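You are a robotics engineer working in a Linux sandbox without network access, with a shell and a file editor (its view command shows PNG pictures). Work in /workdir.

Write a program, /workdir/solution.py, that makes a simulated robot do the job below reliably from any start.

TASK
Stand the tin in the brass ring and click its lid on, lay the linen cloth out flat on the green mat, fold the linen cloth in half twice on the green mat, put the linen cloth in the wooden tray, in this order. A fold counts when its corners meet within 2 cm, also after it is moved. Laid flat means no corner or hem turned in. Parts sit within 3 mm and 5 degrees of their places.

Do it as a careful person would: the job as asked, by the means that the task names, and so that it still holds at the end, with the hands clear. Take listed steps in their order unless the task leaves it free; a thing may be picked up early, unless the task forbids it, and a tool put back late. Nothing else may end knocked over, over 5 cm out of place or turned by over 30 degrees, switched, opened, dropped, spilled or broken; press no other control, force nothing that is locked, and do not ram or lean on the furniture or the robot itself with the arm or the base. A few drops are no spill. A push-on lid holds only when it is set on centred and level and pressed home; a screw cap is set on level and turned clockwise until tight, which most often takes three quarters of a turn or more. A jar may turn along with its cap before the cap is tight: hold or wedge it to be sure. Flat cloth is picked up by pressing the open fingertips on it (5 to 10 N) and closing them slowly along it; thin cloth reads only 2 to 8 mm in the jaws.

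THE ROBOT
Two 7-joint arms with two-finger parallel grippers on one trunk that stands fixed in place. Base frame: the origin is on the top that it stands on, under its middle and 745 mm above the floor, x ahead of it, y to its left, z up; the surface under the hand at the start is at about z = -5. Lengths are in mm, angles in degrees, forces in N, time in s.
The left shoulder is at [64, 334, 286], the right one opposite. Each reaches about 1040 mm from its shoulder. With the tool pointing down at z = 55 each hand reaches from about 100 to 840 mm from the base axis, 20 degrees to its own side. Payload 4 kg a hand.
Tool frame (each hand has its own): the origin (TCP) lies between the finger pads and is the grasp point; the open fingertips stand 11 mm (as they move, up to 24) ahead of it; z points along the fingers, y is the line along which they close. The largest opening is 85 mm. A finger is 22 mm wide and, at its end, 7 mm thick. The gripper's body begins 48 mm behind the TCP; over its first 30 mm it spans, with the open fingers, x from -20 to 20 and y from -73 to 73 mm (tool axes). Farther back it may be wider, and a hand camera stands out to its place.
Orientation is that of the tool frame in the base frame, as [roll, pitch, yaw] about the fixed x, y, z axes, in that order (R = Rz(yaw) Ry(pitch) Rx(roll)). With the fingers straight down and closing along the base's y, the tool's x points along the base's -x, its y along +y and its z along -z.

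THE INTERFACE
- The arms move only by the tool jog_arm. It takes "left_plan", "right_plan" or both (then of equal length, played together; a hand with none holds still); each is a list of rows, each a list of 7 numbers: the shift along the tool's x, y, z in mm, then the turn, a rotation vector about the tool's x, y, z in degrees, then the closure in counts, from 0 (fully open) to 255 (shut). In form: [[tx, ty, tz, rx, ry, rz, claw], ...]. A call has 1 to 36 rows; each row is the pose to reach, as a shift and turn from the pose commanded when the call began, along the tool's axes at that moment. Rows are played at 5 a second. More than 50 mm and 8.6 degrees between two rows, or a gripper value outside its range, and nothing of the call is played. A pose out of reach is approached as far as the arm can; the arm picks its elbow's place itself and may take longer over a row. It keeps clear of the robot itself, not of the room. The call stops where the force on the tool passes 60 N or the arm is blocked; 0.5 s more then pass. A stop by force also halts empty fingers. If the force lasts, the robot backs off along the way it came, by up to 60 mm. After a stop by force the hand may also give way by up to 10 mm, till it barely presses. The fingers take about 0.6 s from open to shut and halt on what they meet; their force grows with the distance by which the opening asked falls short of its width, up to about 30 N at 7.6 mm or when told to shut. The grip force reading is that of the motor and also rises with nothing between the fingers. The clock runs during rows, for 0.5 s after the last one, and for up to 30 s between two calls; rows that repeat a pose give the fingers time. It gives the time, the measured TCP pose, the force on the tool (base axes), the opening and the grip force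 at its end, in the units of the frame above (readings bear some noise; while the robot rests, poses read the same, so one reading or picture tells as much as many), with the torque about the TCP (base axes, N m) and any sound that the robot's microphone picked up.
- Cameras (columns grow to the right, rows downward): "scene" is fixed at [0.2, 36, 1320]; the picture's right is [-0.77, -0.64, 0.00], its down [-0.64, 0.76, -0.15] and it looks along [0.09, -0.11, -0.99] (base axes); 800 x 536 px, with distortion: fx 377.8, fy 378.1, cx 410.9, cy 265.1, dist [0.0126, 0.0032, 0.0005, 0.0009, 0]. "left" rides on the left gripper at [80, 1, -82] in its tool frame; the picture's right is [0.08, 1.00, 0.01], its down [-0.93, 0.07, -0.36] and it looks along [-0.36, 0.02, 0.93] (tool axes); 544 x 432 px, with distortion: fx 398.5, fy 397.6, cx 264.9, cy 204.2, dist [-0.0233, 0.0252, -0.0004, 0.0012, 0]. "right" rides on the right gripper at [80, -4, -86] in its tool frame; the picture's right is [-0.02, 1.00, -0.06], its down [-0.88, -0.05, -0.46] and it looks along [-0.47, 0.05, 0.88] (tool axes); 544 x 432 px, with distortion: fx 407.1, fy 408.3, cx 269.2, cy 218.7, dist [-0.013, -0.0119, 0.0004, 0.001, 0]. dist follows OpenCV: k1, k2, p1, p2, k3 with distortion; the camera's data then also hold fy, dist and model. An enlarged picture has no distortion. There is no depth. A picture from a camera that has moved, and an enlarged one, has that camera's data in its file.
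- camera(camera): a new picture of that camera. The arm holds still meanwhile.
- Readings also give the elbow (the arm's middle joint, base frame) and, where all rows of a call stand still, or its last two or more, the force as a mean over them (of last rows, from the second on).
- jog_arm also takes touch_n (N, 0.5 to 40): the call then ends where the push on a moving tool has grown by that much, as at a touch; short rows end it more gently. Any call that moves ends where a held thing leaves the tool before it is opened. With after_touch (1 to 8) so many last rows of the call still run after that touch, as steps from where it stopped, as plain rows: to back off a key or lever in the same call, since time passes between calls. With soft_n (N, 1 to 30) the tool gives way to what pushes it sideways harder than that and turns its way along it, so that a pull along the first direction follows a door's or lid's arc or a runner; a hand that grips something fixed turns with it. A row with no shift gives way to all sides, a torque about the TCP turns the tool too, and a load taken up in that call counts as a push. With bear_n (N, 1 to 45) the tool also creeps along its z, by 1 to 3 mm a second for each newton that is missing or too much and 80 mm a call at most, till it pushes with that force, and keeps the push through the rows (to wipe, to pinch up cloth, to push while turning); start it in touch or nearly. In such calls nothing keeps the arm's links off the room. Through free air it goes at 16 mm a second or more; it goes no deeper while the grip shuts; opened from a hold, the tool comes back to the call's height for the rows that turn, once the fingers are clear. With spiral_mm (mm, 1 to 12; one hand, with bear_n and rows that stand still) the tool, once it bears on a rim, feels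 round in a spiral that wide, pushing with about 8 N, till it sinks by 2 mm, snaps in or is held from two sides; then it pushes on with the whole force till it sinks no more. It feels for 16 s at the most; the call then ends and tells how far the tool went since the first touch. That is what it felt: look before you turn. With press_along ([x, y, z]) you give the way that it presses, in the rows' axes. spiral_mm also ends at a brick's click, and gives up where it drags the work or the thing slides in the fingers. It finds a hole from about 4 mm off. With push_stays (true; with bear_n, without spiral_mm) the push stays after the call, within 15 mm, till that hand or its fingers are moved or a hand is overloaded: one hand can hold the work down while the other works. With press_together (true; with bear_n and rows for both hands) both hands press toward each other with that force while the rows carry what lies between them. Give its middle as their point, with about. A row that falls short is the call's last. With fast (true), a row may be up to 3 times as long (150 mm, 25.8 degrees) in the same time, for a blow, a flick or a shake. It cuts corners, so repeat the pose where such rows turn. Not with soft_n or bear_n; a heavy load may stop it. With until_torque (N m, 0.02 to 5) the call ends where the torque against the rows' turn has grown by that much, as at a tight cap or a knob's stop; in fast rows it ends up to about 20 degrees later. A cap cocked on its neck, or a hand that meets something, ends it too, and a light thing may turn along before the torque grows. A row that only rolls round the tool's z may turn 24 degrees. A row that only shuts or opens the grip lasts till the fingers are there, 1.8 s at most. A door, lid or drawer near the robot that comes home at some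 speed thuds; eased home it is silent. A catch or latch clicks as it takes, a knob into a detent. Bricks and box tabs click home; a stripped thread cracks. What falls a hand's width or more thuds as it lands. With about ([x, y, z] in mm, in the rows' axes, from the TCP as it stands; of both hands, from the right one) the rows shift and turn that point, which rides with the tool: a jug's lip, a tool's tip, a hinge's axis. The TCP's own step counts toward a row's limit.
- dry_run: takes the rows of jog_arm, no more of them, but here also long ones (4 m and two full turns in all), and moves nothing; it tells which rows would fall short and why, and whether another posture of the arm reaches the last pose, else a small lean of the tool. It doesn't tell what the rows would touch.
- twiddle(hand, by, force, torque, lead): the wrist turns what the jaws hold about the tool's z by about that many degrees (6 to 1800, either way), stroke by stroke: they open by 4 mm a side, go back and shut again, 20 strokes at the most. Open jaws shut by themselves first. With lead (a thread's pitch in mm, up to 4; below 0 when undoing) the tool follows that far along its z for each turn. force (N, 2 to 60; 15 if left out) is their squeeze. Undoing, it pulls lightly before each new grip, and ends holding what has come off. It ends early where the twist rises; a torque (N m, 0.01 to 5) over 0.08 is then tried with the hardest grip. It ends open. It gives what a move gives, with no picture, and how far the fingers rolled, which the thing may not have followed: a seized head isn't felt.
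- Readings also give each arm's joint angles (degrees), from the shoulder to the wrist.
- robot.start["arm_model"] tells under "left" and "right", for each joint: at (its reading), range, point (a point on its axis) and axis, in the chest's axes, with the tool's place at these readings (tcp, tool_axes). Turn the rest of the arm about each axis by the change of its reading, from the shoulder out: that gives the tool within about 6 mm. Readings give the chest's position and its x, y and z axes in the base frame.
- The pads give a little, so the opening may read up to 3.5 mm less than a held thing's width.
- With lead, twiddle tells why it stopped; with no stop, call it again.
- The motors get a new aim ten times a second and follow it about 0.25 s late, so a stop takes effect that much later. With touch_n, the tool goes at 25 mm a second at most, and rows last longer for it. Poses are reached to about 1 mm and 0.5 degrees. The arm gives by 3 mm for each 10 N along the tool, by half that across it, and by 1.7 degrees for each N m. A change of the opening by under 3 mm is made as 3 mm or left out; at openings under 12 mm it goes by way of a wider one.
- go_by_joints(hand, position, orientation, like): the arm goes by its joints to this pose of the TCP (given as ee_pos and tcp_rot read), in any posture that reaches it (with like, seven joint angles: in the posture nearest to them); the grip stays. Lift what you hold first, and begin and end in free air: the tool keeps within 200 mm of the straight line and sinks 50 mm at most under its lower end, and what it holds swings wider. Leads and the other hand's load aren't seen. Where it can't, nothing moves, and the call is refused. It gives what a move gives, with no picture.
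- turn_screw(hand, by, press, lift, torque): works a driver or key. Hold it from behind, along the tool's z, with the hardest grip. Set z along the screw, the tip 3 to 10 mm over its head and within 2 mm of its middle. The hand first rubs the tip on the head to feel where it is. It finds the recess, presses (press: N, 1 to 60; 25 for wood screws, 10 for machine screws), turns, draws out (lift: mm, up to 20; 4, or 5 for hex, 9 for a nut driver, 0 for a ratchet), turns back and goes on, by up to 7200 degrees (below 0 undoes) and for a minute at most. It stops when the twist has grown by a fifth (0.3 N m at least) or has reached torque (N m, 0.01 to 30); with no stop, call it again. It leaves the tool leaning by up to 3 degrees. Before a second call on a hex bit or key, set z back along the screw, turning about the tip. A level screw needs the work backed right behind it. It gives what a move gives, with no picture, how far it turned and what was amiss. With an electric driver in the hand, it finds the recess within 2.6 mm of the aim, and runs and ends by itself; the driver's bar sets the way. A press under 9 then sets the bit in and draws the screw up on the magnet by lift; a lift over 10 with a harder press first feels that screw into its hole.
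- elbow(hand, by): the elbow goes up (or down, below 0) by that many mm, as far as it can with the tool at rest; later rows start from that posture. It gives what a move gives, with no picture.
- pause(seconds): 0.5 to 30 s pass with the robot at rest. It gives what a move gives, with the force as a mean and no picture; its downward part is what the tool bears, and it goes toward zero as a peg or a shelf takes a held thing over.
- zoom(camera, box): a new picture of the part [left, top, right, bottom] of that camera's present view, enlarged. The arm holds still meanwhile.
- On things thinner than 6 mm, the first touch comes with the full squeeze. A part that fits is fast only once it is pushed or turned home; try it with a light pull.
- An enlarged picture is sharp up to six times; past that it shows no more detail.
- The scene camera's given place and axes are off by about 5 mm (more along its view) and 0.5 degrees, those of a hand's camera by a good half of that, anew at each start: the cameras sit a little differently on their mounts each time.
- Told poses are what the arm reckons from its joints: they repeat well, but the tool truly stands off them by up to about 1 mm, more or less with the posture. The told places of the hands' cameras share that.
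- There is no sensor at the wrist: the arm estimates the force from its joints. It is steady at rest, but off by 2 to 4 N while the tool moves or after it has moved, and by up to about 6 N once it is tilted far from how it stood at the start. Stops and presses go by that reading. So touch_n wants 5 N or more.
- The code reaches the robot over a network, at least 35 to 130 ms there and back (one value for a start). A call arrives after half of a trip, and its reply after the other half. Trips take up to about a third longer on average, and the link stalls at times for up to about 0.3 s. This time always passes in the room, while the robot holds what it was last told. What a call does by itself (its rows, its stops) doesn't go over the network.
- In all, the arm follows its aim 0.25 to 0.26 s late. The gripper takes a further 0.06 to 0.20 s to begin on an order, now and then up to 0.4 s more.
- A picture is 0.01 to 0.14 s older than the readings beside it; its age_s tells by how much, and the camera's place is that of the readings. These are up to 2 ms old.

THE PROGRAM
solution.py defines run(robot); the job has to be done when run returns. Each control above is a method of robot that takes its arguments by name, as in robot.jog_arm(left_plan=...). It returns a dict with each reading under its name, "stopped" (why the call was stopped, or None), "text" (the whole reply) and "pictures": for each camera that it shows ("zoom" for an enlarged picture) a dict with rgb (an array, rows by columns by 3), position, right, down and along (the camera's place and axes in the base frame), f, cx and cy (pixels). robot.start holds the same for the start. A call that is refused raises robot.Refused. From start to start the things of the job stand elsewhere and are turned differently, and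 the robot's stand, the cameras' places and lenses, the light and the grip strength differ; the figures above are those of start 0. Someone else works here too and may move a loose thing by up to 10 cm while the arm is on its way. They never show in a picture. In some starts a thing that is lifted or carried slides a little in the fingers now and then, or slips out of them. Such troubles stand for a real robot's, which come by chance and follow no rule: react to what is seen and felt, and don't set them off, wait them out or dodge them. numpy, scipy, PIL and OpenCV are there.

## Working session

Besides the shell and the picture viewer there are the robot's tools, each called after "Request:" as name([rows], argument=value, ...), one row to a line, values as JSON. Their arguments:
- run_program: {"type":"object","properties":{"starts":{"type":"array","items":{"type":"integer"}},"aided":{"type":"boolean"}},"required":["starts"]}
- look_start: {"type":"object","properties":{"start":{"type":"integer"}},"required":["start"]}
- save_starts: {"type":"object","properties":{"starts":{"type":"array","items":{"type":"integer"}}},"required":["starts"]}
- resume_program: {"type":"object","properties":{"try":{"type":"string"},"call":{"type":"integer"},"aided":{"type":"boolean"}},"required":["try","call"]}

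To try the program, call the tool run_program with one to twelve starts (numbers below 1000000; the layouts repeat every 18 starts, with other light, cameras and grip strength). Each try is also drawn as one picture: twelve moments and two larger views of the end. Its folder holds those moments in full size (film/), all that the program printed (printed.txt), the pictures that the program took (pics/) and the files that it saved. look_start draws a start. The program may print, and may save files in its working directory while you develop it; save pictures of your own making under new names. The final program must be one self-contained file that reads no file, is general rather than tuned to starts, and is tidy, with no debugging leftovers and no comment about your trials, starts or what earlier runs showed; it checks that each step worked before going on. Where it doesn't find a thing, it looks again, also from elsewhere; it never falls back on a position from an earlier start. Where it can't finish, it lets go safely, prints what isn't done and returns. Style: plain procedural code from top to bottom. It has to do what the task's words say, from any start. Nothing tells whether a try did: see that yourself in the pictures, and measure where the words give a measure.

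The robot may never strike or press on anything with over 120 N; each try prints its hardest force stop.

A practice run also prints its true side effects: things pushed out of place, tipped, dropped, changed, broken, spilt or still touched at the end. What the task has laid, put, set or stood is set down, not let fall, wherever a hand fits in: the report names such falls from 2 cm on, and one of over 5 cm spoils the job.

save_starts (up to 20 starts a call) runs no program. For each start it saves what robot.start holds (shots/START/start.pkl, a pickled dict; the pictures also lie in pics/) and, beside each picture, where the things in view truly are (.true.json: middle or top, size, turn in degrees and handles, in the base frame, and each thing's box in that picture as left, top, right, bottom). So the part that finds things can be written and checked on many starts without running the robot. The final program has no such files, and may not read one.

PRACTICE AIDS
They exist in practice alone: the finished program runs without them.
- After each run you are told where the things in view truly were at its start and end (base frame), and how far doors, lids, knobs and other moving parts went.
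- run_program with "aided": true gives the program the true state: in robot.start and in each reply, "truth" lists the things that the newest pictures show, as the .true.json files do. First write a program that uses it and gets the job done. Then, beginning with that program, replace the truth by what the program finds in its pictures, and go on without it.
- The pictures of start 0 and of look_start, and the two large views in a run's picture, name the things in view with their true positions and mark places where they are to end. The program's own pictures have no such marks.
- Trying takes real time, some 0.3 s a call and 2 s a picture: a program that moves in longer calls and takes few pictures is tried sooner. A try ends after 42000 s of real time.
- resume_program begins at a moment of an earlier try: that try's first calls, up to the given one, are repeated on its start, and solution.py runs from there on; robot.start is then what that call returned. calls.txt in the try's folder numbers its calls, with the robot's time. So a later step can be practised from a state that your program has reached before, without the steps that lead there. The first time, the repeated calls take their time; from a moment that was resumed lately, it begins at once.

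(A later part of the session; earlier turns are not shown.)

```bash
cd /workdir; cat src/f_fold.py src/y_run.py src/z_dev.py dev/guard.py
```

```text
# ---------------------------------------------------------------- folding the cloth and putting it away

OVERHANG = 14  # how far the end of the once folded cloth is laid over the table's edge
SCOOP_TILT = 10
SPLAY = {'left': 11, 'right': 0}  # keeps the left hand's camera off the right hand


def finger_pose(finger, xy, height, yaw, opening, tilt, splay):
    """The pose with the 'front' or the 'rear' fingertip at xy; tilt points the fingers to the rear, splay to the tray."""
    q = np.array([0, 0, 0, yaw, 0, 0, claw(opening)], float)
    axes = Rotation.from_euler('ZXY', [yaw, tilt, splay], degrees=True).as_matrix() @ np.diag([-1., 1., -1.])
    turned, q[4:6] = yaw_and_lean(axes)
    q[3] += wrap(turned - yaw)
    q[:3] = (lifted(xy, S['z0'] + height + 11 * abs(axes[2, 0])) - axes[:, 2] * tip_ahead(opening)
             + axes[:, 1] * opening / (2 if finger == 'front' else -2))
    return q


def play_rows(rows):
    if play({hand: [row[hand] for row in rows] for hand in HANDS}):
        raise Mishap('a move with the cloth was stopped')


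def reach_over(goals):
    """Bring both empty hands side by side."""
    jump('right', goals['right'])
    jump('left', changed(goals['left'], goals['left'][:2] + S['u'] * 30))


def ends_of(corners):
    """The rear and the front corners, the left one first in each pair."""
    order = corners[np.argsort(corners @ S['v'])]
    return [two[np.argsort(-two @ S['u'])] for two in (order[:2], order[2:])]


def folded_ends(cloth, square):
    """The ends of the folded cloth. Layers that do not cover each other show in the size of its outline."""
    if cloth is None:
        raise Mishap('the folded cloth was not found')
    corners, wavy, blunt = four_sides(cloth)
    rear, front = ends_of(corners)
    sizes = side_lengths(corners) if square else np.array([length(left - right) for left, right in (rear, front)])
    excess = sizes - S['side'] / 2
    log('NOTE', 'excess', excess.round(), 'wavy %.0f blunt %.0f' % (wavy, blunt), 'gap', log_gap(square))
    if excess.min() < -9 or excess.max() > (14 if square else 11) or wavy > 10 or blunt > 12:
        raise Mishap('the folded cloth\'s corners do not meet')
    return rear, front


def scoop_pose(hand, along, out, height, opening):
    """A pose at the table's edge, tilted so that the open front finger gets below the table's top."""
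    xy, tilt = spot(along, S['table edge'] + out), SCOOP_TILT + opening / 17
    return finger_pose('front', xy, height, heading(S['u']), opening, tilt, SPLAY[hand])


def crease_place():
    """How far along the mat the first crease is to lie: near the tray, and in the right hand's reach at the edge."""
    def strain(along):
        joints = posture('right', scoop_pose('right', along + 14, 24, 20, 85))
        return (99 if joints is None else max(28 - joints[3], 0)) + abs(along - S['work'] + 155) / 100

    return min(np.arange(0, 300, 5) + (corners_of(*S['tray']) @ S['u']).max() + 35, key=strain)


def fold_once(corners):
    """Lift the cloth by the middles of two opposite hems and lay it across the mat, one end over the table's edge."""
    middles = (corners + np.roll(corners, -1, 0)) / 2
    left, right = middles[np.argmax(middles @ S['u']) - np.array([0, 2])]
    middle, axis, span = (left + right) / 2, heading(left - right), length(left - right) - 26
    axis, across, turns = heading(S['u']) + wrap(axis - heading(S['u'])), heading(S['u']) - 90, (0, 180)
    goals = {hand: q for hand, turn in zip(HANDS, turns)
             for q in pinch_poses(hand, middle + SIDE[hand] * way(axis) * span / 2, axis) if abs(q[3] - axis - turn) < 1}
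    if len(goals) < 2:
        raise Mishap('the middles of the hems are out of reach')
    pinch(goals)
    half = S['side'] / 2
    rest = spot(crease_place() + 16, S['table edge'] + OVERHANG - half + 2)
    air = rest + S['u'] * 215 + S['v'] * 25

    def at(xy, angle, height):
        return pair(xy, angle, span - 2, height, turns)

    carry([at(middle, axis, 30), at(middle, axis, half + 15)], 25)
    check_held()
    carry([at(middle + (air - middle) * t, axis + (across - axis) * t, half + 15) for t in np.linspace(0, 1, 9)], 25)
    carry([at(rest + (air - rest) * t, across, height) for t, height in ((.86, half - 25), (.23, 25), (.12, 8), (0, 6))], 18)
    check_held()
    log_hand('laid')
    let_go(across)
    log('FOLD1')
    return folded_ends(look_at_cloth(rest + S['u'] * 65 - S['v'] * 25, 480), square=False)


def scoop(places):
    """Lift the overhanging end with each hand's front finger and shut the rear finger on it."""
    def at(out, height, opening):
        return {hand: scoop_pose(hand, along, out, height, opening) for hand, along in zip(HANDS, places)}

    reach_over(at(-30, 110, 85))
    play(in_step([at(0, 45, 85), at(24, 20, 85), at(24, 0, 85), at(20, -15, 85)], 20, 7))
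    play(in_step([at(7, -15, 85), at(3, -5, 85), at(3, 4, 85)], 5, 7))
    log_hand('under'); log_peek('left')
    play_rows([at(3 - 11 * t, 5 + 5 * t, 85 - 45 * t) for t in np.linspace(0, 1, 7)]
              + [at(-8, 5 + w / 8, w) for w in (33, 26, 19, 13, 0, 0)])
    log_hand('scooped'); log_peek('left')
    check_held()
    return np.array([spot(along, S['table edge'] - 8) for along in places])


def fold_again(rear, front):
    """Take both layers of the overhanging end by its corners and lay it on the other end."""
    half, square = S['side'] / 2, heading(S['u'])
    overhang = rear @ S['v'] + S['side'] - 2 - S['front'] - S['table edge']
    log('overhang', overhang)
    if np.abs(overhang - OVERHANG + 4).max() > 13:
        raise Mishap('the end of the cloth does not lie at the table\'s edge')
    held = scoop(front @ S['u'] + [-14, 14])
    turn, span = wrap(heading(rear[0] - rear[1]) - square), length(held[0] - held[1]) + 5
    goal = rear.mean(0) + way(square + turn) * [[span / 2], [-span / 2]] + way(square + turn - 90) * 20

    def one(k, t, height, opening, tilt):
        return finger_pose('front', held[k] + (goal[k] - held[k]) * t, height, square + turn * t, opening,
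                           SCOOP_TILT + (tilt - SCOOP_TILT) * t, SPLAY[HANDS[k]])

    tilts = [next((tilt for tilt in range(0, 24, 2) if usable(hand, one(k, 1, 9, 34, tilt))), 24)
             for k, hand in enumerate(HANDS)]

    def at(t, height, opening=0):
        return {hand: one(k, t, height, opening, tilts[k]) for k, hand in enumerate(HANDS)}

    carry([at(.02, 35), at(.42, .8 * half), at(.58, .8 * half), at(.97, 30), at(1, 20), at(1, 9)], 16)
    log_hand('over'); log_peek('left')
    check_held()
    play({hand: [at(1, 9, w)[hand] for w in (13, 20, 27, 34, 34)] for hand in HANDS})
    lift_off()
    log('FOLD2', tilts)
    return rear.mean(0) + S['v'] * half / 2


def least_splay(hand, places, yaw, lowest):
    """The least splay with which the hand reaches these places (xy, height)."""
    for splay in range(lowest, 60):
        joints = [posture(hand, finger_pose('rear', xy, height, yaw, 0, 0, splay)) for xy, height in places]
        if all(j is not None and j[3] > 27 for j in joints):
            return splay
    raise GiveUp('the tray is out of the %s hand\'s reach' % hand)


def put_in_tray(rear, front):
    """Take the folded cloth by the ends of its last crease and draw it in over the tray's rear rim."""
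    half, flap, square = S['side'] / 2, 26, heading(S['u'])
    axis, span = square + wrap(heading(front[0] - front[1]) - square), length(front[0] - front[1]) - 30
    middle = front.mean(0) + way(axis + 90) * flap
    bay, angle, size = S['bay']
    angle = square + wrap(angle - square)
    ahead = way(angle - 90)
    rim, rest = bay - ahead * (size[1] / 2 + TRAY_WALL), bay + ahead * (half / 2 - flap + 7)
    splays = {}
    for hand in ('right', 'left'):
        aside = SIDE[hand] * way(angle) * span / 2
        places = [(rim + aside, half + 15), (rest + aside, 45)]
        splays[hand] = least_splay(hand, places, angle, splays.get('right', -14) + 14)
    log('splays', splays)

    def at(xy, yaw, height, opening=0, tilt=0):
        return {hand: finger_pose('rear', xy + way(yaw) * (SIDE[hand] * span / 2 - splay / 10), height, yaw,
                                  opening, tilt, splay) for hand, splay in splays.items()}

    reach_over(at(middle, axis, 115, flap + 10, 10))
    play(in_step([at(middle, axis, height, flap + 10, 10) for height in (40, 20, 12, 8, 5.5)], 20, 7))
    log_hand('pinned')
    play_rows([at(middle, axis, max(3, w / 5.8 - 1), w, 10) for w in np.linspace(flap + 10, 16, 6)]
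              + [at(middle, axis, 4, w, 10) for w in (13, 0, 0)])
    log_hand('crease'); log_peek('left')
    check_held()
    carry([at(middle, axis, 25, 0, 10), at(middle + way(axis + 90) * 50, axis, half + 15, 0, 10)], 18)
    check_held()
    carry([at(rim - ahead * 22, angle, half + 15)], 20)
    carry([at(rim - ahead * 22, angle, half - flap + 12), at(rim + ahead * 15, angle, half - flap),
           at(rest - ahead * 30, angle, 45), at(rest, angle, 25), at(rest, angle, TRAY_FLOOR + 7)], 16)
    log_hand('in tray'); log_peek('left')
    play({hand: [at(rest, angle, TRAY_FLOOR + up, w)[hand] for up, w in ((7, 13), (7, 20), (7, 20), (12, 20), (40, 20))]
          for hand in HANDS})
    play(in_step([{hand: changed(hand, pose(hand)[:2] + S['u'] * 45 - S['v'] * 30, rise=90) for hand in HANDS}], 25, 7))
    park('left')
    log('TRAY'); log_tag('bay')
    cloth = find_cloth_in_bay(look_at(bay, 360))
    log_cloth(cloth)
    folded_ends(cloth, square=True)
    if cloth['hidden'].mean() > .2:
        raise Mishap('the cloth lies on the tray\'s rim')


def fold_and_put_away():
    for _ in range(1):
        try:
            middle = fold_again(*fold_once(lay_flat()))
            park('left')
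            survey_tray('lid on the tin')
            return put_in_tray(*folded_ends(look_at_cloth(middle, 380), square=True))
        except Mishap as mishap:
            log('MISHAP', mishap)
            put_down()
    raise GiveUp('the cloth could not be folded and put away neatly')


def wake_up(robot):
    S.update({'robot': robot, 'reply': robot.start, 'z0': 0., 'mount error': np.zeros(6), 'heard': '',
              'claw': {hand: claw(robot.start[hand + '_width']) for hand in HANDS},
              'pressed': {hand: 0 for hand in HANDS},
              'dice': np.random.default_rng(0), 'fetches': 0, 'crumpled': []})
    q = pose('right')
    S['mount'] = reframed(robot.start['pictures']['right'], -tool_axes(q).T @ q[:3], tool_axes(q).T)


def run(robot):
    robot = Counted(robot)  # dev
    wake_up(robot)
    survey_mat()
    calibrate_camera()
    survey_tray('ring')
    survey_edges()
    stand_tin_in_ring()
    click_lid_on()
    survey_tray('lid on the tin')
    S['work'] = max((corners_of(*S['tray']) @ S['u']).max() + 195, FOOT['right'] @ S['u'] - 50)
    log('WORK', S['work'])
    feel_table_edge()
    fold_and_put_away()
import sys, pickle, time, os
_log = open('log.txt', 'a') if not os.environ.get('OFFLINE') else sys.stdout
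_t0 = time.time()
def log(*a):
    if not os.environ.get('QUIET'): print(*[np.round(x, 1).tolist() if isinstance(x, np.ndarray) else round(float(x), 2) if isinstance(x, (float, np.floating)) else x for x in a], file=_log, flush=True)
def log_reply():
    r = S['reply']
    extra = {k: v for k, v in r.items() if not k.startswith(('left_', 'right_', 'chest')) and k not in ('text', 'clock', 'truth', 'pictures') and v and 'joints allow' not in k and not k.startswith('stopped in')}
    if extra and not (len(extra) == 1 and 'as much as was asked' in str(extra)): log('   !', r['clock'], str(extra)[:260])
def log_hand(tag, *hands):
    r = S['reply']
    for h in hands or HANDS:
        log(tag, h[0], 't', r['clock'], 'rt %.0f' % (time.time() - _t0), 'call', S['robot'].calls, pose(h), 'F', r[h + '_ft_force'], 'w', r[h + '_width'], r[h + '_grip_force'], 'J', np.round(r[h + '_joint angles']).astype(int).tolist())
def log_shot(shot, reply):
    S['n'] = S.get('n', 0) + 1
    S['truth'] = reply.get('truth', [])
    state = {k: v for k, v in S.items() if k not in ('robot', 'mount', 'reply')}
    state['mount'] = {k: v for k, v in S['mount'].items() if k != 'rgb'}; state['reply'] = {k: v for k, v in S['reply'].items() if k != 'pictures'}
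    pickle.dump(dict(pic=shot, tag=S.get('tag', ''), S=state, call=S['robot'].calls, last=dict(truth=S['truth'])), open('snap%02d.pkl' % S['n'], 'wb'))
    log('  snap', S['n'], S.get('tag', ''), 'call', S['robot'].calls, 't', S['reply']['clock'])
def log_tag(t): S['tag'] = t
def truth(name, key='centre'):
    for t in S.get('truth', []):
        if t['name'] == name and key in t: return t
def log_truth(*names):
    for n in names:
        t = truth(n)
        if t: log('    TRUE', n, {k: v for k, v in t.items() if k not in ('name', 'box', 'corners')})
class Counted:
    def __init__(self, robot): self.robot = robot; self.calls = 0; self.start = robot.start; self.Refused = robot.Refused
    def __getattr__(self, name):
        def call(**kw):
            self.calls += 1
            return getattr(self.robot, name)(**kw)
        return call
def resume(robot, path):
    S.update(pickle.load(open(path, 'rb'))['S']); S['robot'] = Counted(robot); S['n'] = 0
    r = S['reply'] = robot.start if 'left_width' in robot.start else S['robot'].pause(seconds=.5)
    S['claw'] = {h: (255 if r[h + '_width'] < 10 else claw(r[h + '_width'] - 12) if r[h + '_grip_force'] > 10 else claw(round(r[h + '_width']))) for h in HANDS}
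    S['pressed'] = {h: 0 for h in HANDS}
def uv(p): return [round(float(np.dot(p[:2], S['u']) - S['work'])), round(float(np.dot(p[:2], S['v']) - S['front']))] + [round(z - S['z0']) for z in p[2:]]
def log_cloth(cloth):
    t = truth('linen cloth')
    if t: log('CLOTH', t['lies_open'], 'top', round(t['top_z'] - S['z0']), [uv(p) for p in t['own_corners']])
    if cloth is not None:
        c, wavy, blunt = four_sides(cloth)
        log('   seen', side_lengths(c).round(), 'wavy %.1f blunt %.1f' % (wavy, blunt), 'hidden', cloth['hidden'].sum(), [uv(p) for p in c])
def log_peek(cam):
    S['truth'] = S['robot'].camera(camera=cam).get('truth', []); log_cloth(None)
def fake_state(robot, st):
    import json
    T = sum([json.load(open(f'/workdir/shots/{st}/pics/000_{c}.true.json'))['things'] for c in ('scene', 'left', 'right')], [])
    class R: start = pickle.load(open(f'/workdir/shots/{st}/start.pkl', 'rb'))
    wake_up(R); S['robot'] = Counted(robot); r = S['reply'] = S['robot'].pause(seconds=.5)
    S['claw'] = {h: claw(round(r[h + '_width'])) for h in HANDS}
    m = [t for t in T if t['name'] == 'green mat'][0]; t = T[0]; b = [t for t in T if t['name'] == 'wooden tray' and 'top' in t][0]
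    u, v = way(m['yaw']), way(m['yaw'] - 90); c = np.array(m['top'][:2])
    S.update({'u': u, 'v': v, 'front': c @ v + 340, 'back': c @ v - 340, 'end': c @ u - 480, 'far end': c @ u + 480, 'z0': m['top'][2], 'tray': (np.array(t['centre'][:2]), t['yaw'], np.array(t['size'][:2])), 'bay': (np.array(b['top'][:2]), b['yaw'], np.array(b['size']))})
    S['work'] = max((corners_of(*S['tray']) @ S['u']).max() + 195, FOOT['right'] @ S['u'] - 50)
def log_zoom(c, rad=230, z=0):
    if 'scene' not in S: S['scene'] = {k: v for k, v in S['robot'].camera(camera='scene')['pictures']['scene'].items() if k != 'rgb'}
    px = project(S['scene'], circle(c, rad, z)); lo = np.maximum(px.min(0), 0); hi = np.minimum(px.max(0), [800, 536])
    S['truth'] = S['robot'].zoom(camera='scene', box=[int(lo[0]), int(lo[1]), int(hi[0]), int(hi[1])]).get('truth', []); log_cloth(None)
def log_gap(square):
    t = truth('linen cloth')
    if not t: return None
    P = np.array(t['own_corners']); D = np.linalg.norm(P[:, None] - P, axis=-1)
    return round(D.max()) if square else round(np.sort(D, 1)[:, 1].max())
_run = run
def run(robot):
    import traceback
    try: _run(robot)
    except Exception: log('CRASH', traceback.format_exc()[-900:])
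    log_hand('END')
```

```bash
cd /workdir; cat src/e_cloth.py
```

```text
# ---------------------------------------------------------------- handling the cloth

PINCH = 42  # the opening from which the fingertips gather a ridge of cloth
HELD = .5  # the jaws read more than this with cloth in them
SIDE = {'left': 1, 'right': -1}
HAND_BALLS = np.array([[0, 0, -60, 48], [0, 35, -60, 32], [0, -35, -60, 32], [85, 0, -90, 32],
                       [55, 0, -160, 50], [0, 0, -250, 50]], float)


def hand_balls(q):
    return q[:3] + HAND_BALLS[:, :3] @ tool_axes(q).T


def usable(hand, q):
    """Whether the arm reaches the pose with its hand clear of the trunk and of both arms' feet."""
    posts = np.array([[15, 0], FOOT['left'], FOOT['right']])
    gaps = np.linalg.norm(hand_balls(q)[:, None, :2] - posts, axis=-1) - HAND_BALLS[:, 3:]
    return gaps.min() > 58 and in_reach(hand, q)


def arms_apart(left, right):
    arms = [np.linspace(FOOT[hand], wrist(q)[:2], 25) for hand, q in zip(HANDS, (left, right))]
    gaps = np.linalg.norm(hand_balls(left)[:, None] - hand_balls(right), axis=-1) - HAND_BALLS[:, 3:] - HAND_BALLS[:, 3]
    return np.linalg.norm(arms[0][:, None] - arms[1], axis=-1).min() > 135 and gaps.min() > 25


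def hold_pose(hand, xy, height, yaw, opening=0, lean=(0, 0)):
    """Like tip_pose, leaning toward the arm's foot or away from it as far as the reach asks."""
    outward = unit(xy - FOOT[hand])
    for slant in sorted(range(-25, 41), key=abs):
        q = tip_pose(xy, height, yaw, opening, lean + outward * slant)
        joints = posture(hand, q)
        if joints is not None and 24 < joints[3] < 140 and joints[5] < 111:
            break
    return q


def pinch_poses(hand, xy, yaw, opening=PINCH):
    """The usable poses with both open fingertips on the mat, for this yaw and for the opposite one."""
    poses = []
    for angle in yaw + 180 * np.arange(-3, 4):
        if abs(angle - middle_yaw(hand, xy)) < 180:
            toward = way(angle) * np.sign(way(angle) @ (FOOT[hand] - xy)) * (1 if length(xy - FOOT[hand]) < 450 else -1)
            leaning = (tip_pose(xy, 0, angle, opening, toward * slant) for slant in range(0, 25, 3))
            poses.append(next((q for q in leaning if usable(hand, q) and in_reach(hand, changed(q, height=135))), None))
    return [q for q in poses if q is not None]


def pair(middle, axis, span, height, turns=(0, 0), lean=0):
    """Both hands shut, span apart along the axis, the left one at its head and leaning out by `lean`."""
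    return {hand: hold_pose(hand, middle + SIDE[hand] * way(axis) * span / 2, height, axis + turn,
                            lean=-way(axis) * lean * (hand == 'left')) for hand, turn in zip(HANDS, turns)}


def set_down(goals):
    """Bring the fingertips down until they touch."""
    for hand in sorted(goals, reverse=True):
        jump(hand, changed(goals[hand], height=135))
    play(in_step([{hand: changed(q, rise=up) for hand, q in goals.items()} for up in (40, 20, 8)], 25, 7))
    for hand, q in goals.items():
        touch_down(hand, q)


def gathering(hand, press=2.4):
    """Rows that press the open fingertips on the cloth and shut them along it."""
    wide = 85 - S['claw'][hand] / 3
    return [changed(hand, rise=tip_ahead(w) - tip_ahead(wide) - press, opening=w)
            for w in (wide, *np.linspace(wide, 13, 5), 0, 0)]


def pinch(goals):
    set_down(goals)
    log_hand('down', *goals)
    rows = {hand: gathering(hand) for hand in goals}
    play(rows)
    log_hand('pinch', *goals)
    if min(map(opening, goals)) < HELD:
        play({hand: rows[hand][::-1] for hand in goals})
        raise Mishap('the fingers got no cloth')


def check_held():
    if min(map(opening, HANDS)) < HELD:
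        raise Mishap('the cloth slipped out of a hand')


def let_go(axis, gap=18):
    """Open both hands a little and draw them off the ends of the ridge that they held."""
    play({hand: [changed(hand, opening=gap)] * 2 for hand in HANDS})
    apart = {hand: changed(hand, pose(hand)[:2] + SIDE[hand] * way(axis) * 28, rise=16) for hand in HANDS}
    play(in_step([apart, {hand: changed(q, height=135) for hand, q in apart.items()}], 18, 7))


def lift_off(hands=HANDS):
    play({hand: [changed(hand, rise=up) for up in (0, 3, 20, 50, 80, 110)] for hand in hands})


def drag_out(hand):
    """Hang the cloth from one hand and lay it down at full length at the place of work."""
    q = pose(hand)
    low, high = (150, 290) if hand == 'right' else (20, 220)
    yaw = np.clip(q[3], low, high)
    path = [(tip_place(q), max(q[2] - S['z0'], 50), q[3]), (spot(S['work'] - 40, -190), max(q[2], 150), yaw)]
    path += [(spot(S['work'] + along, out), height, yaw) for along, out, height in
             ((60, -160, 460), (290, -130, 460), (220, -135, 400), (-90, -160, 60), (-135, -160, 16))]
    carry([{hand: hold_pose(hand, *point)} for point in path], 38)
    play({hand: [changed(hand, opening=50)] * 2})
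    S['crumpled'] = []


def put_down():
    """After a mishap, lay down on the mat what is still held."""
    for _ in range(3):
        holding = [hand for hand in HANDS if S['claw'][hand] > 240 and opening(hand) > HELD]
        log_hand('put down')
        for hand in HANDS:
            if hand not in holding[-1:] and S['claw'][hand] > 200:
                play({hand: [changed(hand, rise=3, opening=40)] * 2})
        for hand in HANDS:
            if holding and hand != holding[-1]:
                park(hand)
        try:
            if holding:
                drag_out(holding[-1])
            return
        except Mishap:
            continue


def tray_room(xy):
    """How far a point lies outside the tray."""
    return -cv2.pointPolygonTest(np.float32(corners_of(*S['tray'])), tuple(map(float, xy)), True)


def fetch_cloth():
    """Find the cloth by its stripes, take it by the end that is nearest to the place of work and draw it there."""
    park('left')
    log_tag('heap')
    for place in (spot(S['end'], -380), spot(S['work'], -200), S['bay'][0], spot(S['end'] - 200, -380)):
        points = find_stripes(look_at(place, 500, -30), place)
        if points is not None and length(points.mean(0) - place) > 110:
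            points = find_stripes(look_at(points.mean(0), 500, -30), points.mean(0))
        if points is not None:
            break
    else:
        raise GiveUp('the cloth was not found')
    middle = points.mean(0)
    goal = spot(S['work'] - 80, -100) + S['dice'].normal(size=2) * 60 * S['fetches']
    S['fetches'] += 1
    for xy in points[np.argsort(np.linalg.norm(points - goal, axis=1))][20::10]:
        xy = xy + unit(middle - xy) * 14
        poses = pinch_poses('right', xy, heading(middle - xy))
        if poses and abs(tray_room(xy)) > 45:
            log('fetch', xy, middle); log_truth('linen cloth')
            pinch({'right': min(poses, key=lambda q: abs(q[3] - 220))})
            return drag_out('right')
    raise GiveUp('the cloth lies out of reach')


def grips_at(cloth, hand, tip, axis):
    """Pinches near a tip with both fingertips on the cloth, as (cost, pose); best is a ridge along the axis."""
    near = cloth['grid'][covered(cloth, circle(tip['at'], 70, 0)[:, :2]) & cloth['mask']]
    near = near[np.argsort(np.linalg.norm(near - tip['at'], axis=1))]
    prints = np.array([[x, y] for x in (-12, 12) for y in (-PINCH / 2 - 11, 0, PINCH / 2 + 11)])
    grips = []
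    for turn in (0, 30, -30, 60, -60, 90):
        yaw = axis + turn
        fits = cloth['mask'][cells(cloth, near[:, None] + prints @ way(np.array([yaw, yaw + 90])))].all(1)
        xy = near[fits.argmax()]
        if fits.any() and min(tray_room(xy + way(yaw + 90) * y) for y in (-34, 0, 34)) > 17:
            grips += [(abs(turn) / 250 + length(xy - tip['at']) / 150 + length(q[4:6]) / 100, q)
                      for q in pinch_poses(hand, xy, yaw)]
    return grips


def hem_likeness(cloth, a, b):
    """How far the outline between two tips runs straight, and along the stripes or across them (0 to 1)."""
    edge, count = cloth['edge'], len(cloth['edge'])
    run, first = min(((q['index'] - p['index']) % count, p['index']) for p, q in ((a, b), (b, a)))
    straight = np.clip((length(a['at'] - b['at']) / run - .8) / .15, 0, 1)
    return cloth['with the weave'][(first + np.arange(run)) % count].mean() * straight


def can_spread(goals, turn):
    """Whether the wrists can turn far enough for the whole way over the front edge and back."""
    return all(abs(q[3] + turn - middle_yaw(hand, spot(S['work'] + SIDE[hand] * 155, out))) < 160
               for hand, q in goals.items() for out in (70, -310))


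def choose_pair(cloth, whim):
    """Pinches at the two tips that most likely are the ends of one hem: (poses, whether it looks like a whole hem)."""
    def trust(tip):
        return (.25 + .75 * tip['corner']) * (.1 if any(length(xy - tip['at']) < 75 for xy in S['crumpled']) else 1)

    pairs = []
    for a in cloth['tips']:
        for b in cloth['tips']:
            apart = length(a['at'] - b['at'])
            if apart > 190:
                hem = hem_likeness(cloth, a, b)
                whole = hem > .5 and 295 < apart < 365 and cloth['mask'].sum() > 55000
                score = (min(apart, 325) / 300 * (.5 + 1.5 * hem) + .9 * (trust(a) + trust(b))
                         - hem * max(apart - 360, 0) / 60 + S['dice'].normal() * whim)
                if whole:
                    score += .5 * leads_inward(a['at'], b['at'], cloth['middle']) + min(apart - 295, 28) / 30
                pairs.append((score, whole, a, b))
    best = (-9, None, False)
    for score, whole, a, b in sorted(pairs, key=lambda entry: -entry[0]):
        axis = heading(a['at'] - b['at'])
        turn = wrap(heading(S['u']) - axis)
        if score - .4 < best[0] or abs(turn) > 135:
            continue
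        right_grips = grips_at(cloth, 'right', b, axis)
        for left_cost, left in grips_at(cloth, 'left', a, axis):
            for right_cost, right in right_grips:
                goals = {'left': left, 'right': right}
                twist = abs(left[3] + turn - 135) + abs(right[3] + turn - 190)
                total = score - left_cost - right_cost - abs(turn) / 500 - twist / 3000
                if total > best[0] and can_spread(goals, turn) and arms_apart(left, right):
                    best = total, goals, whole and max(abs(wrap(q[3] - axis, 180)) for q in (left, right)) < 5
                    log_pair = (round(score, 2), round(total, 2), uv(a['at']), uv(b['at']), a['corner'], b['corner'], turn, wrap(left[3] - axis, 180), wrap(right[3] - axis, 180))
    if best[1]: log('pair', *log_pair)  # dev
    return best[1:]


def leads_inward(left, right, body):
    """Whether the cloth's body is in front of the hands once they stand side by side along the mat."""
    return cross(left - right, body - right) < 0


def shake_out(cloth):
    """Take the cloth by one tip and lay it down anew."""
    options = [(tip['corner'] + length(tip['at'] - cloth['middle']) / 200 - cost + S['dice'].normal() * .1, hand, q)
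               for tip in cloth['tips'] for hand in HANDS
               for cost, q in grips_at(cloth, hand, tip, heading(tip['at'] - cloth['middle']))]
    if not options:
        return fetch_cloth()
    _, hand, q = max(options, key=lambda option: option[0])
    log('shake', hand, q)
    if hand == 'left':
        park('right')
    pinch({hand: q})
    drag_out(hand)


def held_span():
    return length(tip_place(pose('left')) - tip_place(pose('right')))


def hang(goals):
    """Lift the cloth by two pinches and draw it gently taut between them. Returns their span and the hands' turns."""
    def pull():
        return (np.array(S['reply']['right_ft_force']) - S['reply']['left_ft_force'])[:2] @ S['u']

    pinch(goals)
    left, right = tip_place(goals['left']), tip_place(goals['right'])
    middle, span, square = (left + right) / 2, length(left - right) - 8, heading(S['u'])
    axis = square - wrap(square - heading(left - right))
    turns = [goals[hand][3] - axis for hand in HANDS]
    air = spot(S['work'], -140)
    carry([pair(middle, axis, span, 40, turns)]
          + [pair(middle + (air - middle) * t, axis + (square - axis) * t, span, 130 + 210 * min(1, 1.5 * t), turns)
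             for t in np.linspace(0, 1, 7)], 40)
    pulls = [pull()]
    while span < 400 and pulls[-1] < np.median(pulls[-6:-1] or pulls) + 4:
        check_held()
        span += 8
        if play(in_step([pair(air, square, span, 340, turns)], 20, 7)):
            raise Mishap('the cloth was pulled out of a hand')
        pulls.append(pull())
    check_held()
    log('pulls', np.array(pulls))
    return held_span() - 10, turns


def smooth_ridges():
    """Set the fingertips on the mat and open them toward the rear, which strokes the pinched ridges out."""
    rows = {}
    for hand in HANDS:
        touch_down(hand, changed(hand, rise=-8))
    for hand in HANDS:
        q = pose(hand)
        rows[hand] = [changed(q, q[:2] + w * (SIDE[hand] * S['u'] / 20 - S['v'] / 2), opening=w,
                              rise=tip_ahead(w) - tip_ahead(0) - 1.5) for w in (0, *np.linspace(13, PINCH + 3, 5))]
    play(rows)
    lift_off()


def lay_inward(span, turns, by_hem):
    """Let the cloth hang beyond the table's edge and draw it in over it, which wipes its trailing part flat."""
    square = heading(S['u'])
    along = max(S['work'], (corners_of(*S['tray']) @ S['u']).max() + span / 2 + 35)

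    def at(out, height):
        return pair(spot(along, out), square, span, height, turns)

    last = next((out for out in range(-302, -150, 10) if all(usable(*entry) for entry in at(out, 8).items())), -150)
    rest, height = at(last, 8), 55 if by_hem or span > 330 else 110
    for hand, q in rest.items():
        for level in pinch_poses(hand, tip_place(q) - S['v'] * PINCH / 2, q[3]):
            if by_hem and abs(level[3] - q[3]) < 1:
                rest[hand] = tip_pose(tip_place(q), 8, q[3], 0, level[4:6])
    carry([at(70, 330), at(70, height + 15), at(-100, height), at(last + 10, height), at(last - 2, 25), rest], 30)
    check_held()
    S['crumpled'] = [] if by_hem else [tip_place(q) for q in rest.values()]
    smooth_ridges() if by_hem else let_go(square, 36)


def lay_outward(span, turns):
    """Lay the cloth down toward the front and let go just past the table's edge, where the ridges fall out."""
    carry([pair(spot(S['work'], out), heading(S['u']), span, height, turns)
           for out, height in ((-305, 325), (-303, 300), (-235, 250), (-30, 45), (32, 14))], 26)
    S['crumpled'] = []
    let_go(heading(S['u']), 36)


def spread(cloth, goals, by_hem):
    """Hang the cloth from two points and lay it down. A held hem has to lead, or it would end folded back."""
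    inward = leads_inward(tip_place(goals['left']), tip_place(goals['right']), cloth['middle'])
    span, turns = hang(goals)
    by_hem = by_hem and 275 < span < 330
    log('span', span, ('I' if inward else 'O') if by_hem else 'g')
    if by_hem and not inward:
        lay_outward(span, turns)
    else:
        lay_inward(span, turns, by_hem)


def slide(places, shift, widen=0):
    """Press the shut fingertips on the cloth at these places ({hand: xy}) and shift it along the mat."""
    yaw = heading(S['u'])
    ends = {hand: hold_pose(hand, xy + shift + SIDE[hand] * S['u'] * widen, 0, yaw) for hand, xy in places.items()}
    begins = {hand: hold_pose(hand, xy, 115, yaw) for hand, xy in places.items()}
    leans = {hand: max(begins[hand][4:6], ends[hand][4:6], key=length) for hand in places}
    set_down({hand: tip_pose(xy, 0, yaw, 0, leans[hand]) for hand, xy in places.items()})
    play({hand: [changed(hand, rise=-1.5)] * 2 for hand in places})
    log_hand('pressing', *places)
    carry([{hand: changed(hand, pose(hand)[:2] + tip_place(ends[hand]) - xy, rise=-S['pressed'][hand])
            for hand, xy in places.items()}], 10)
    log_hand('slid', *places)
    lift_off(places)


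def pull_back(cloth):
    """Slide a cloth that reaches over the front edge back onto the mat, by its rear corners if they are in order."""
    inner = cloth['grid'][grown(cloth['mask'], -17)]
    out = inner @ S['v'] - S['front']
    if not S['crumpled'] and cloth['mask'].sum() > 55000:
        left, right = [inner[np.argmax(inner @ (SIDE[hand] * S['u'] - S['v']))] for hand in HANDS]
        shift = spot(S['work'], min(-334, out.min() - 10)) - (left + right) / 2
        if length(left - right) > 190 and out.min() + shift @ S['v'] > -365:
            log('pull back', uv(left), uv(right), shift @ S['v'])
            return slide({'left': left, 'right': right}, shift, 2)
    band = inner[out > out.max() - 25]
    left, right = band[np.argmax(band @ S['u'])], band[np.argmin(band @ S['u'])]
    log('pull in', uv(left), uv(right))
    slide({'left': left, 'right': right} if length(left - right) > 190 else {'right': band.mean(0)}, -110 * S['v'])


def flat_corners(cloth):
    """The corners of the cloth if it lies flat and wholly on the mat, else None."""
    corners, wavy, blunt = four_sides(cloth)
    sides = side_lengths(corners)
    skew = abs(length(corners[0] - corners[2]) - length(corners[1] - corners[3]))
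    flat = wavy < 9 and blunt < 8 and sides.min() > 305 and np.ptp(sides) < 16 and skew < 20
    return corners if flat and cloth['hidden'].sum() < 15 else None


def lay_flat():
    for attempt in range(24):
        try:
            cloth = look_at_cloth(spot(S['work'], -200), 570)
            if cloth is None:
                fetch_cloth()
                continue
            corners = flat_corners(cloth)
            if corners is not None:
                S['side'] = side_lengths(corners).mean()
                return corners
            in_front = cloth['edge'] @ S['v'] > S['front'] - 12
            if (cloth['hidden'] & ~in_front).mean() > .15 and cloth['mask'].sum() < 55000:
                fetch_cloth()
            elif (cloth['hidden'] & in_front).sum() >= 15:
                pull_back(cloth)
            else:
                goals, by_hem = choose_pair(cloth, .05 if attempt < 8 else .3)
                if goals and attempt % 14 < 13:
                    spread(cloth, goals, by_hem)
                else:
                    shake_out(cloth)
        except Mishap as mishap:
            log('MISHAP', mishap)
            put_down()
    raise GiveUp('the cloth would not lie flat')
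```

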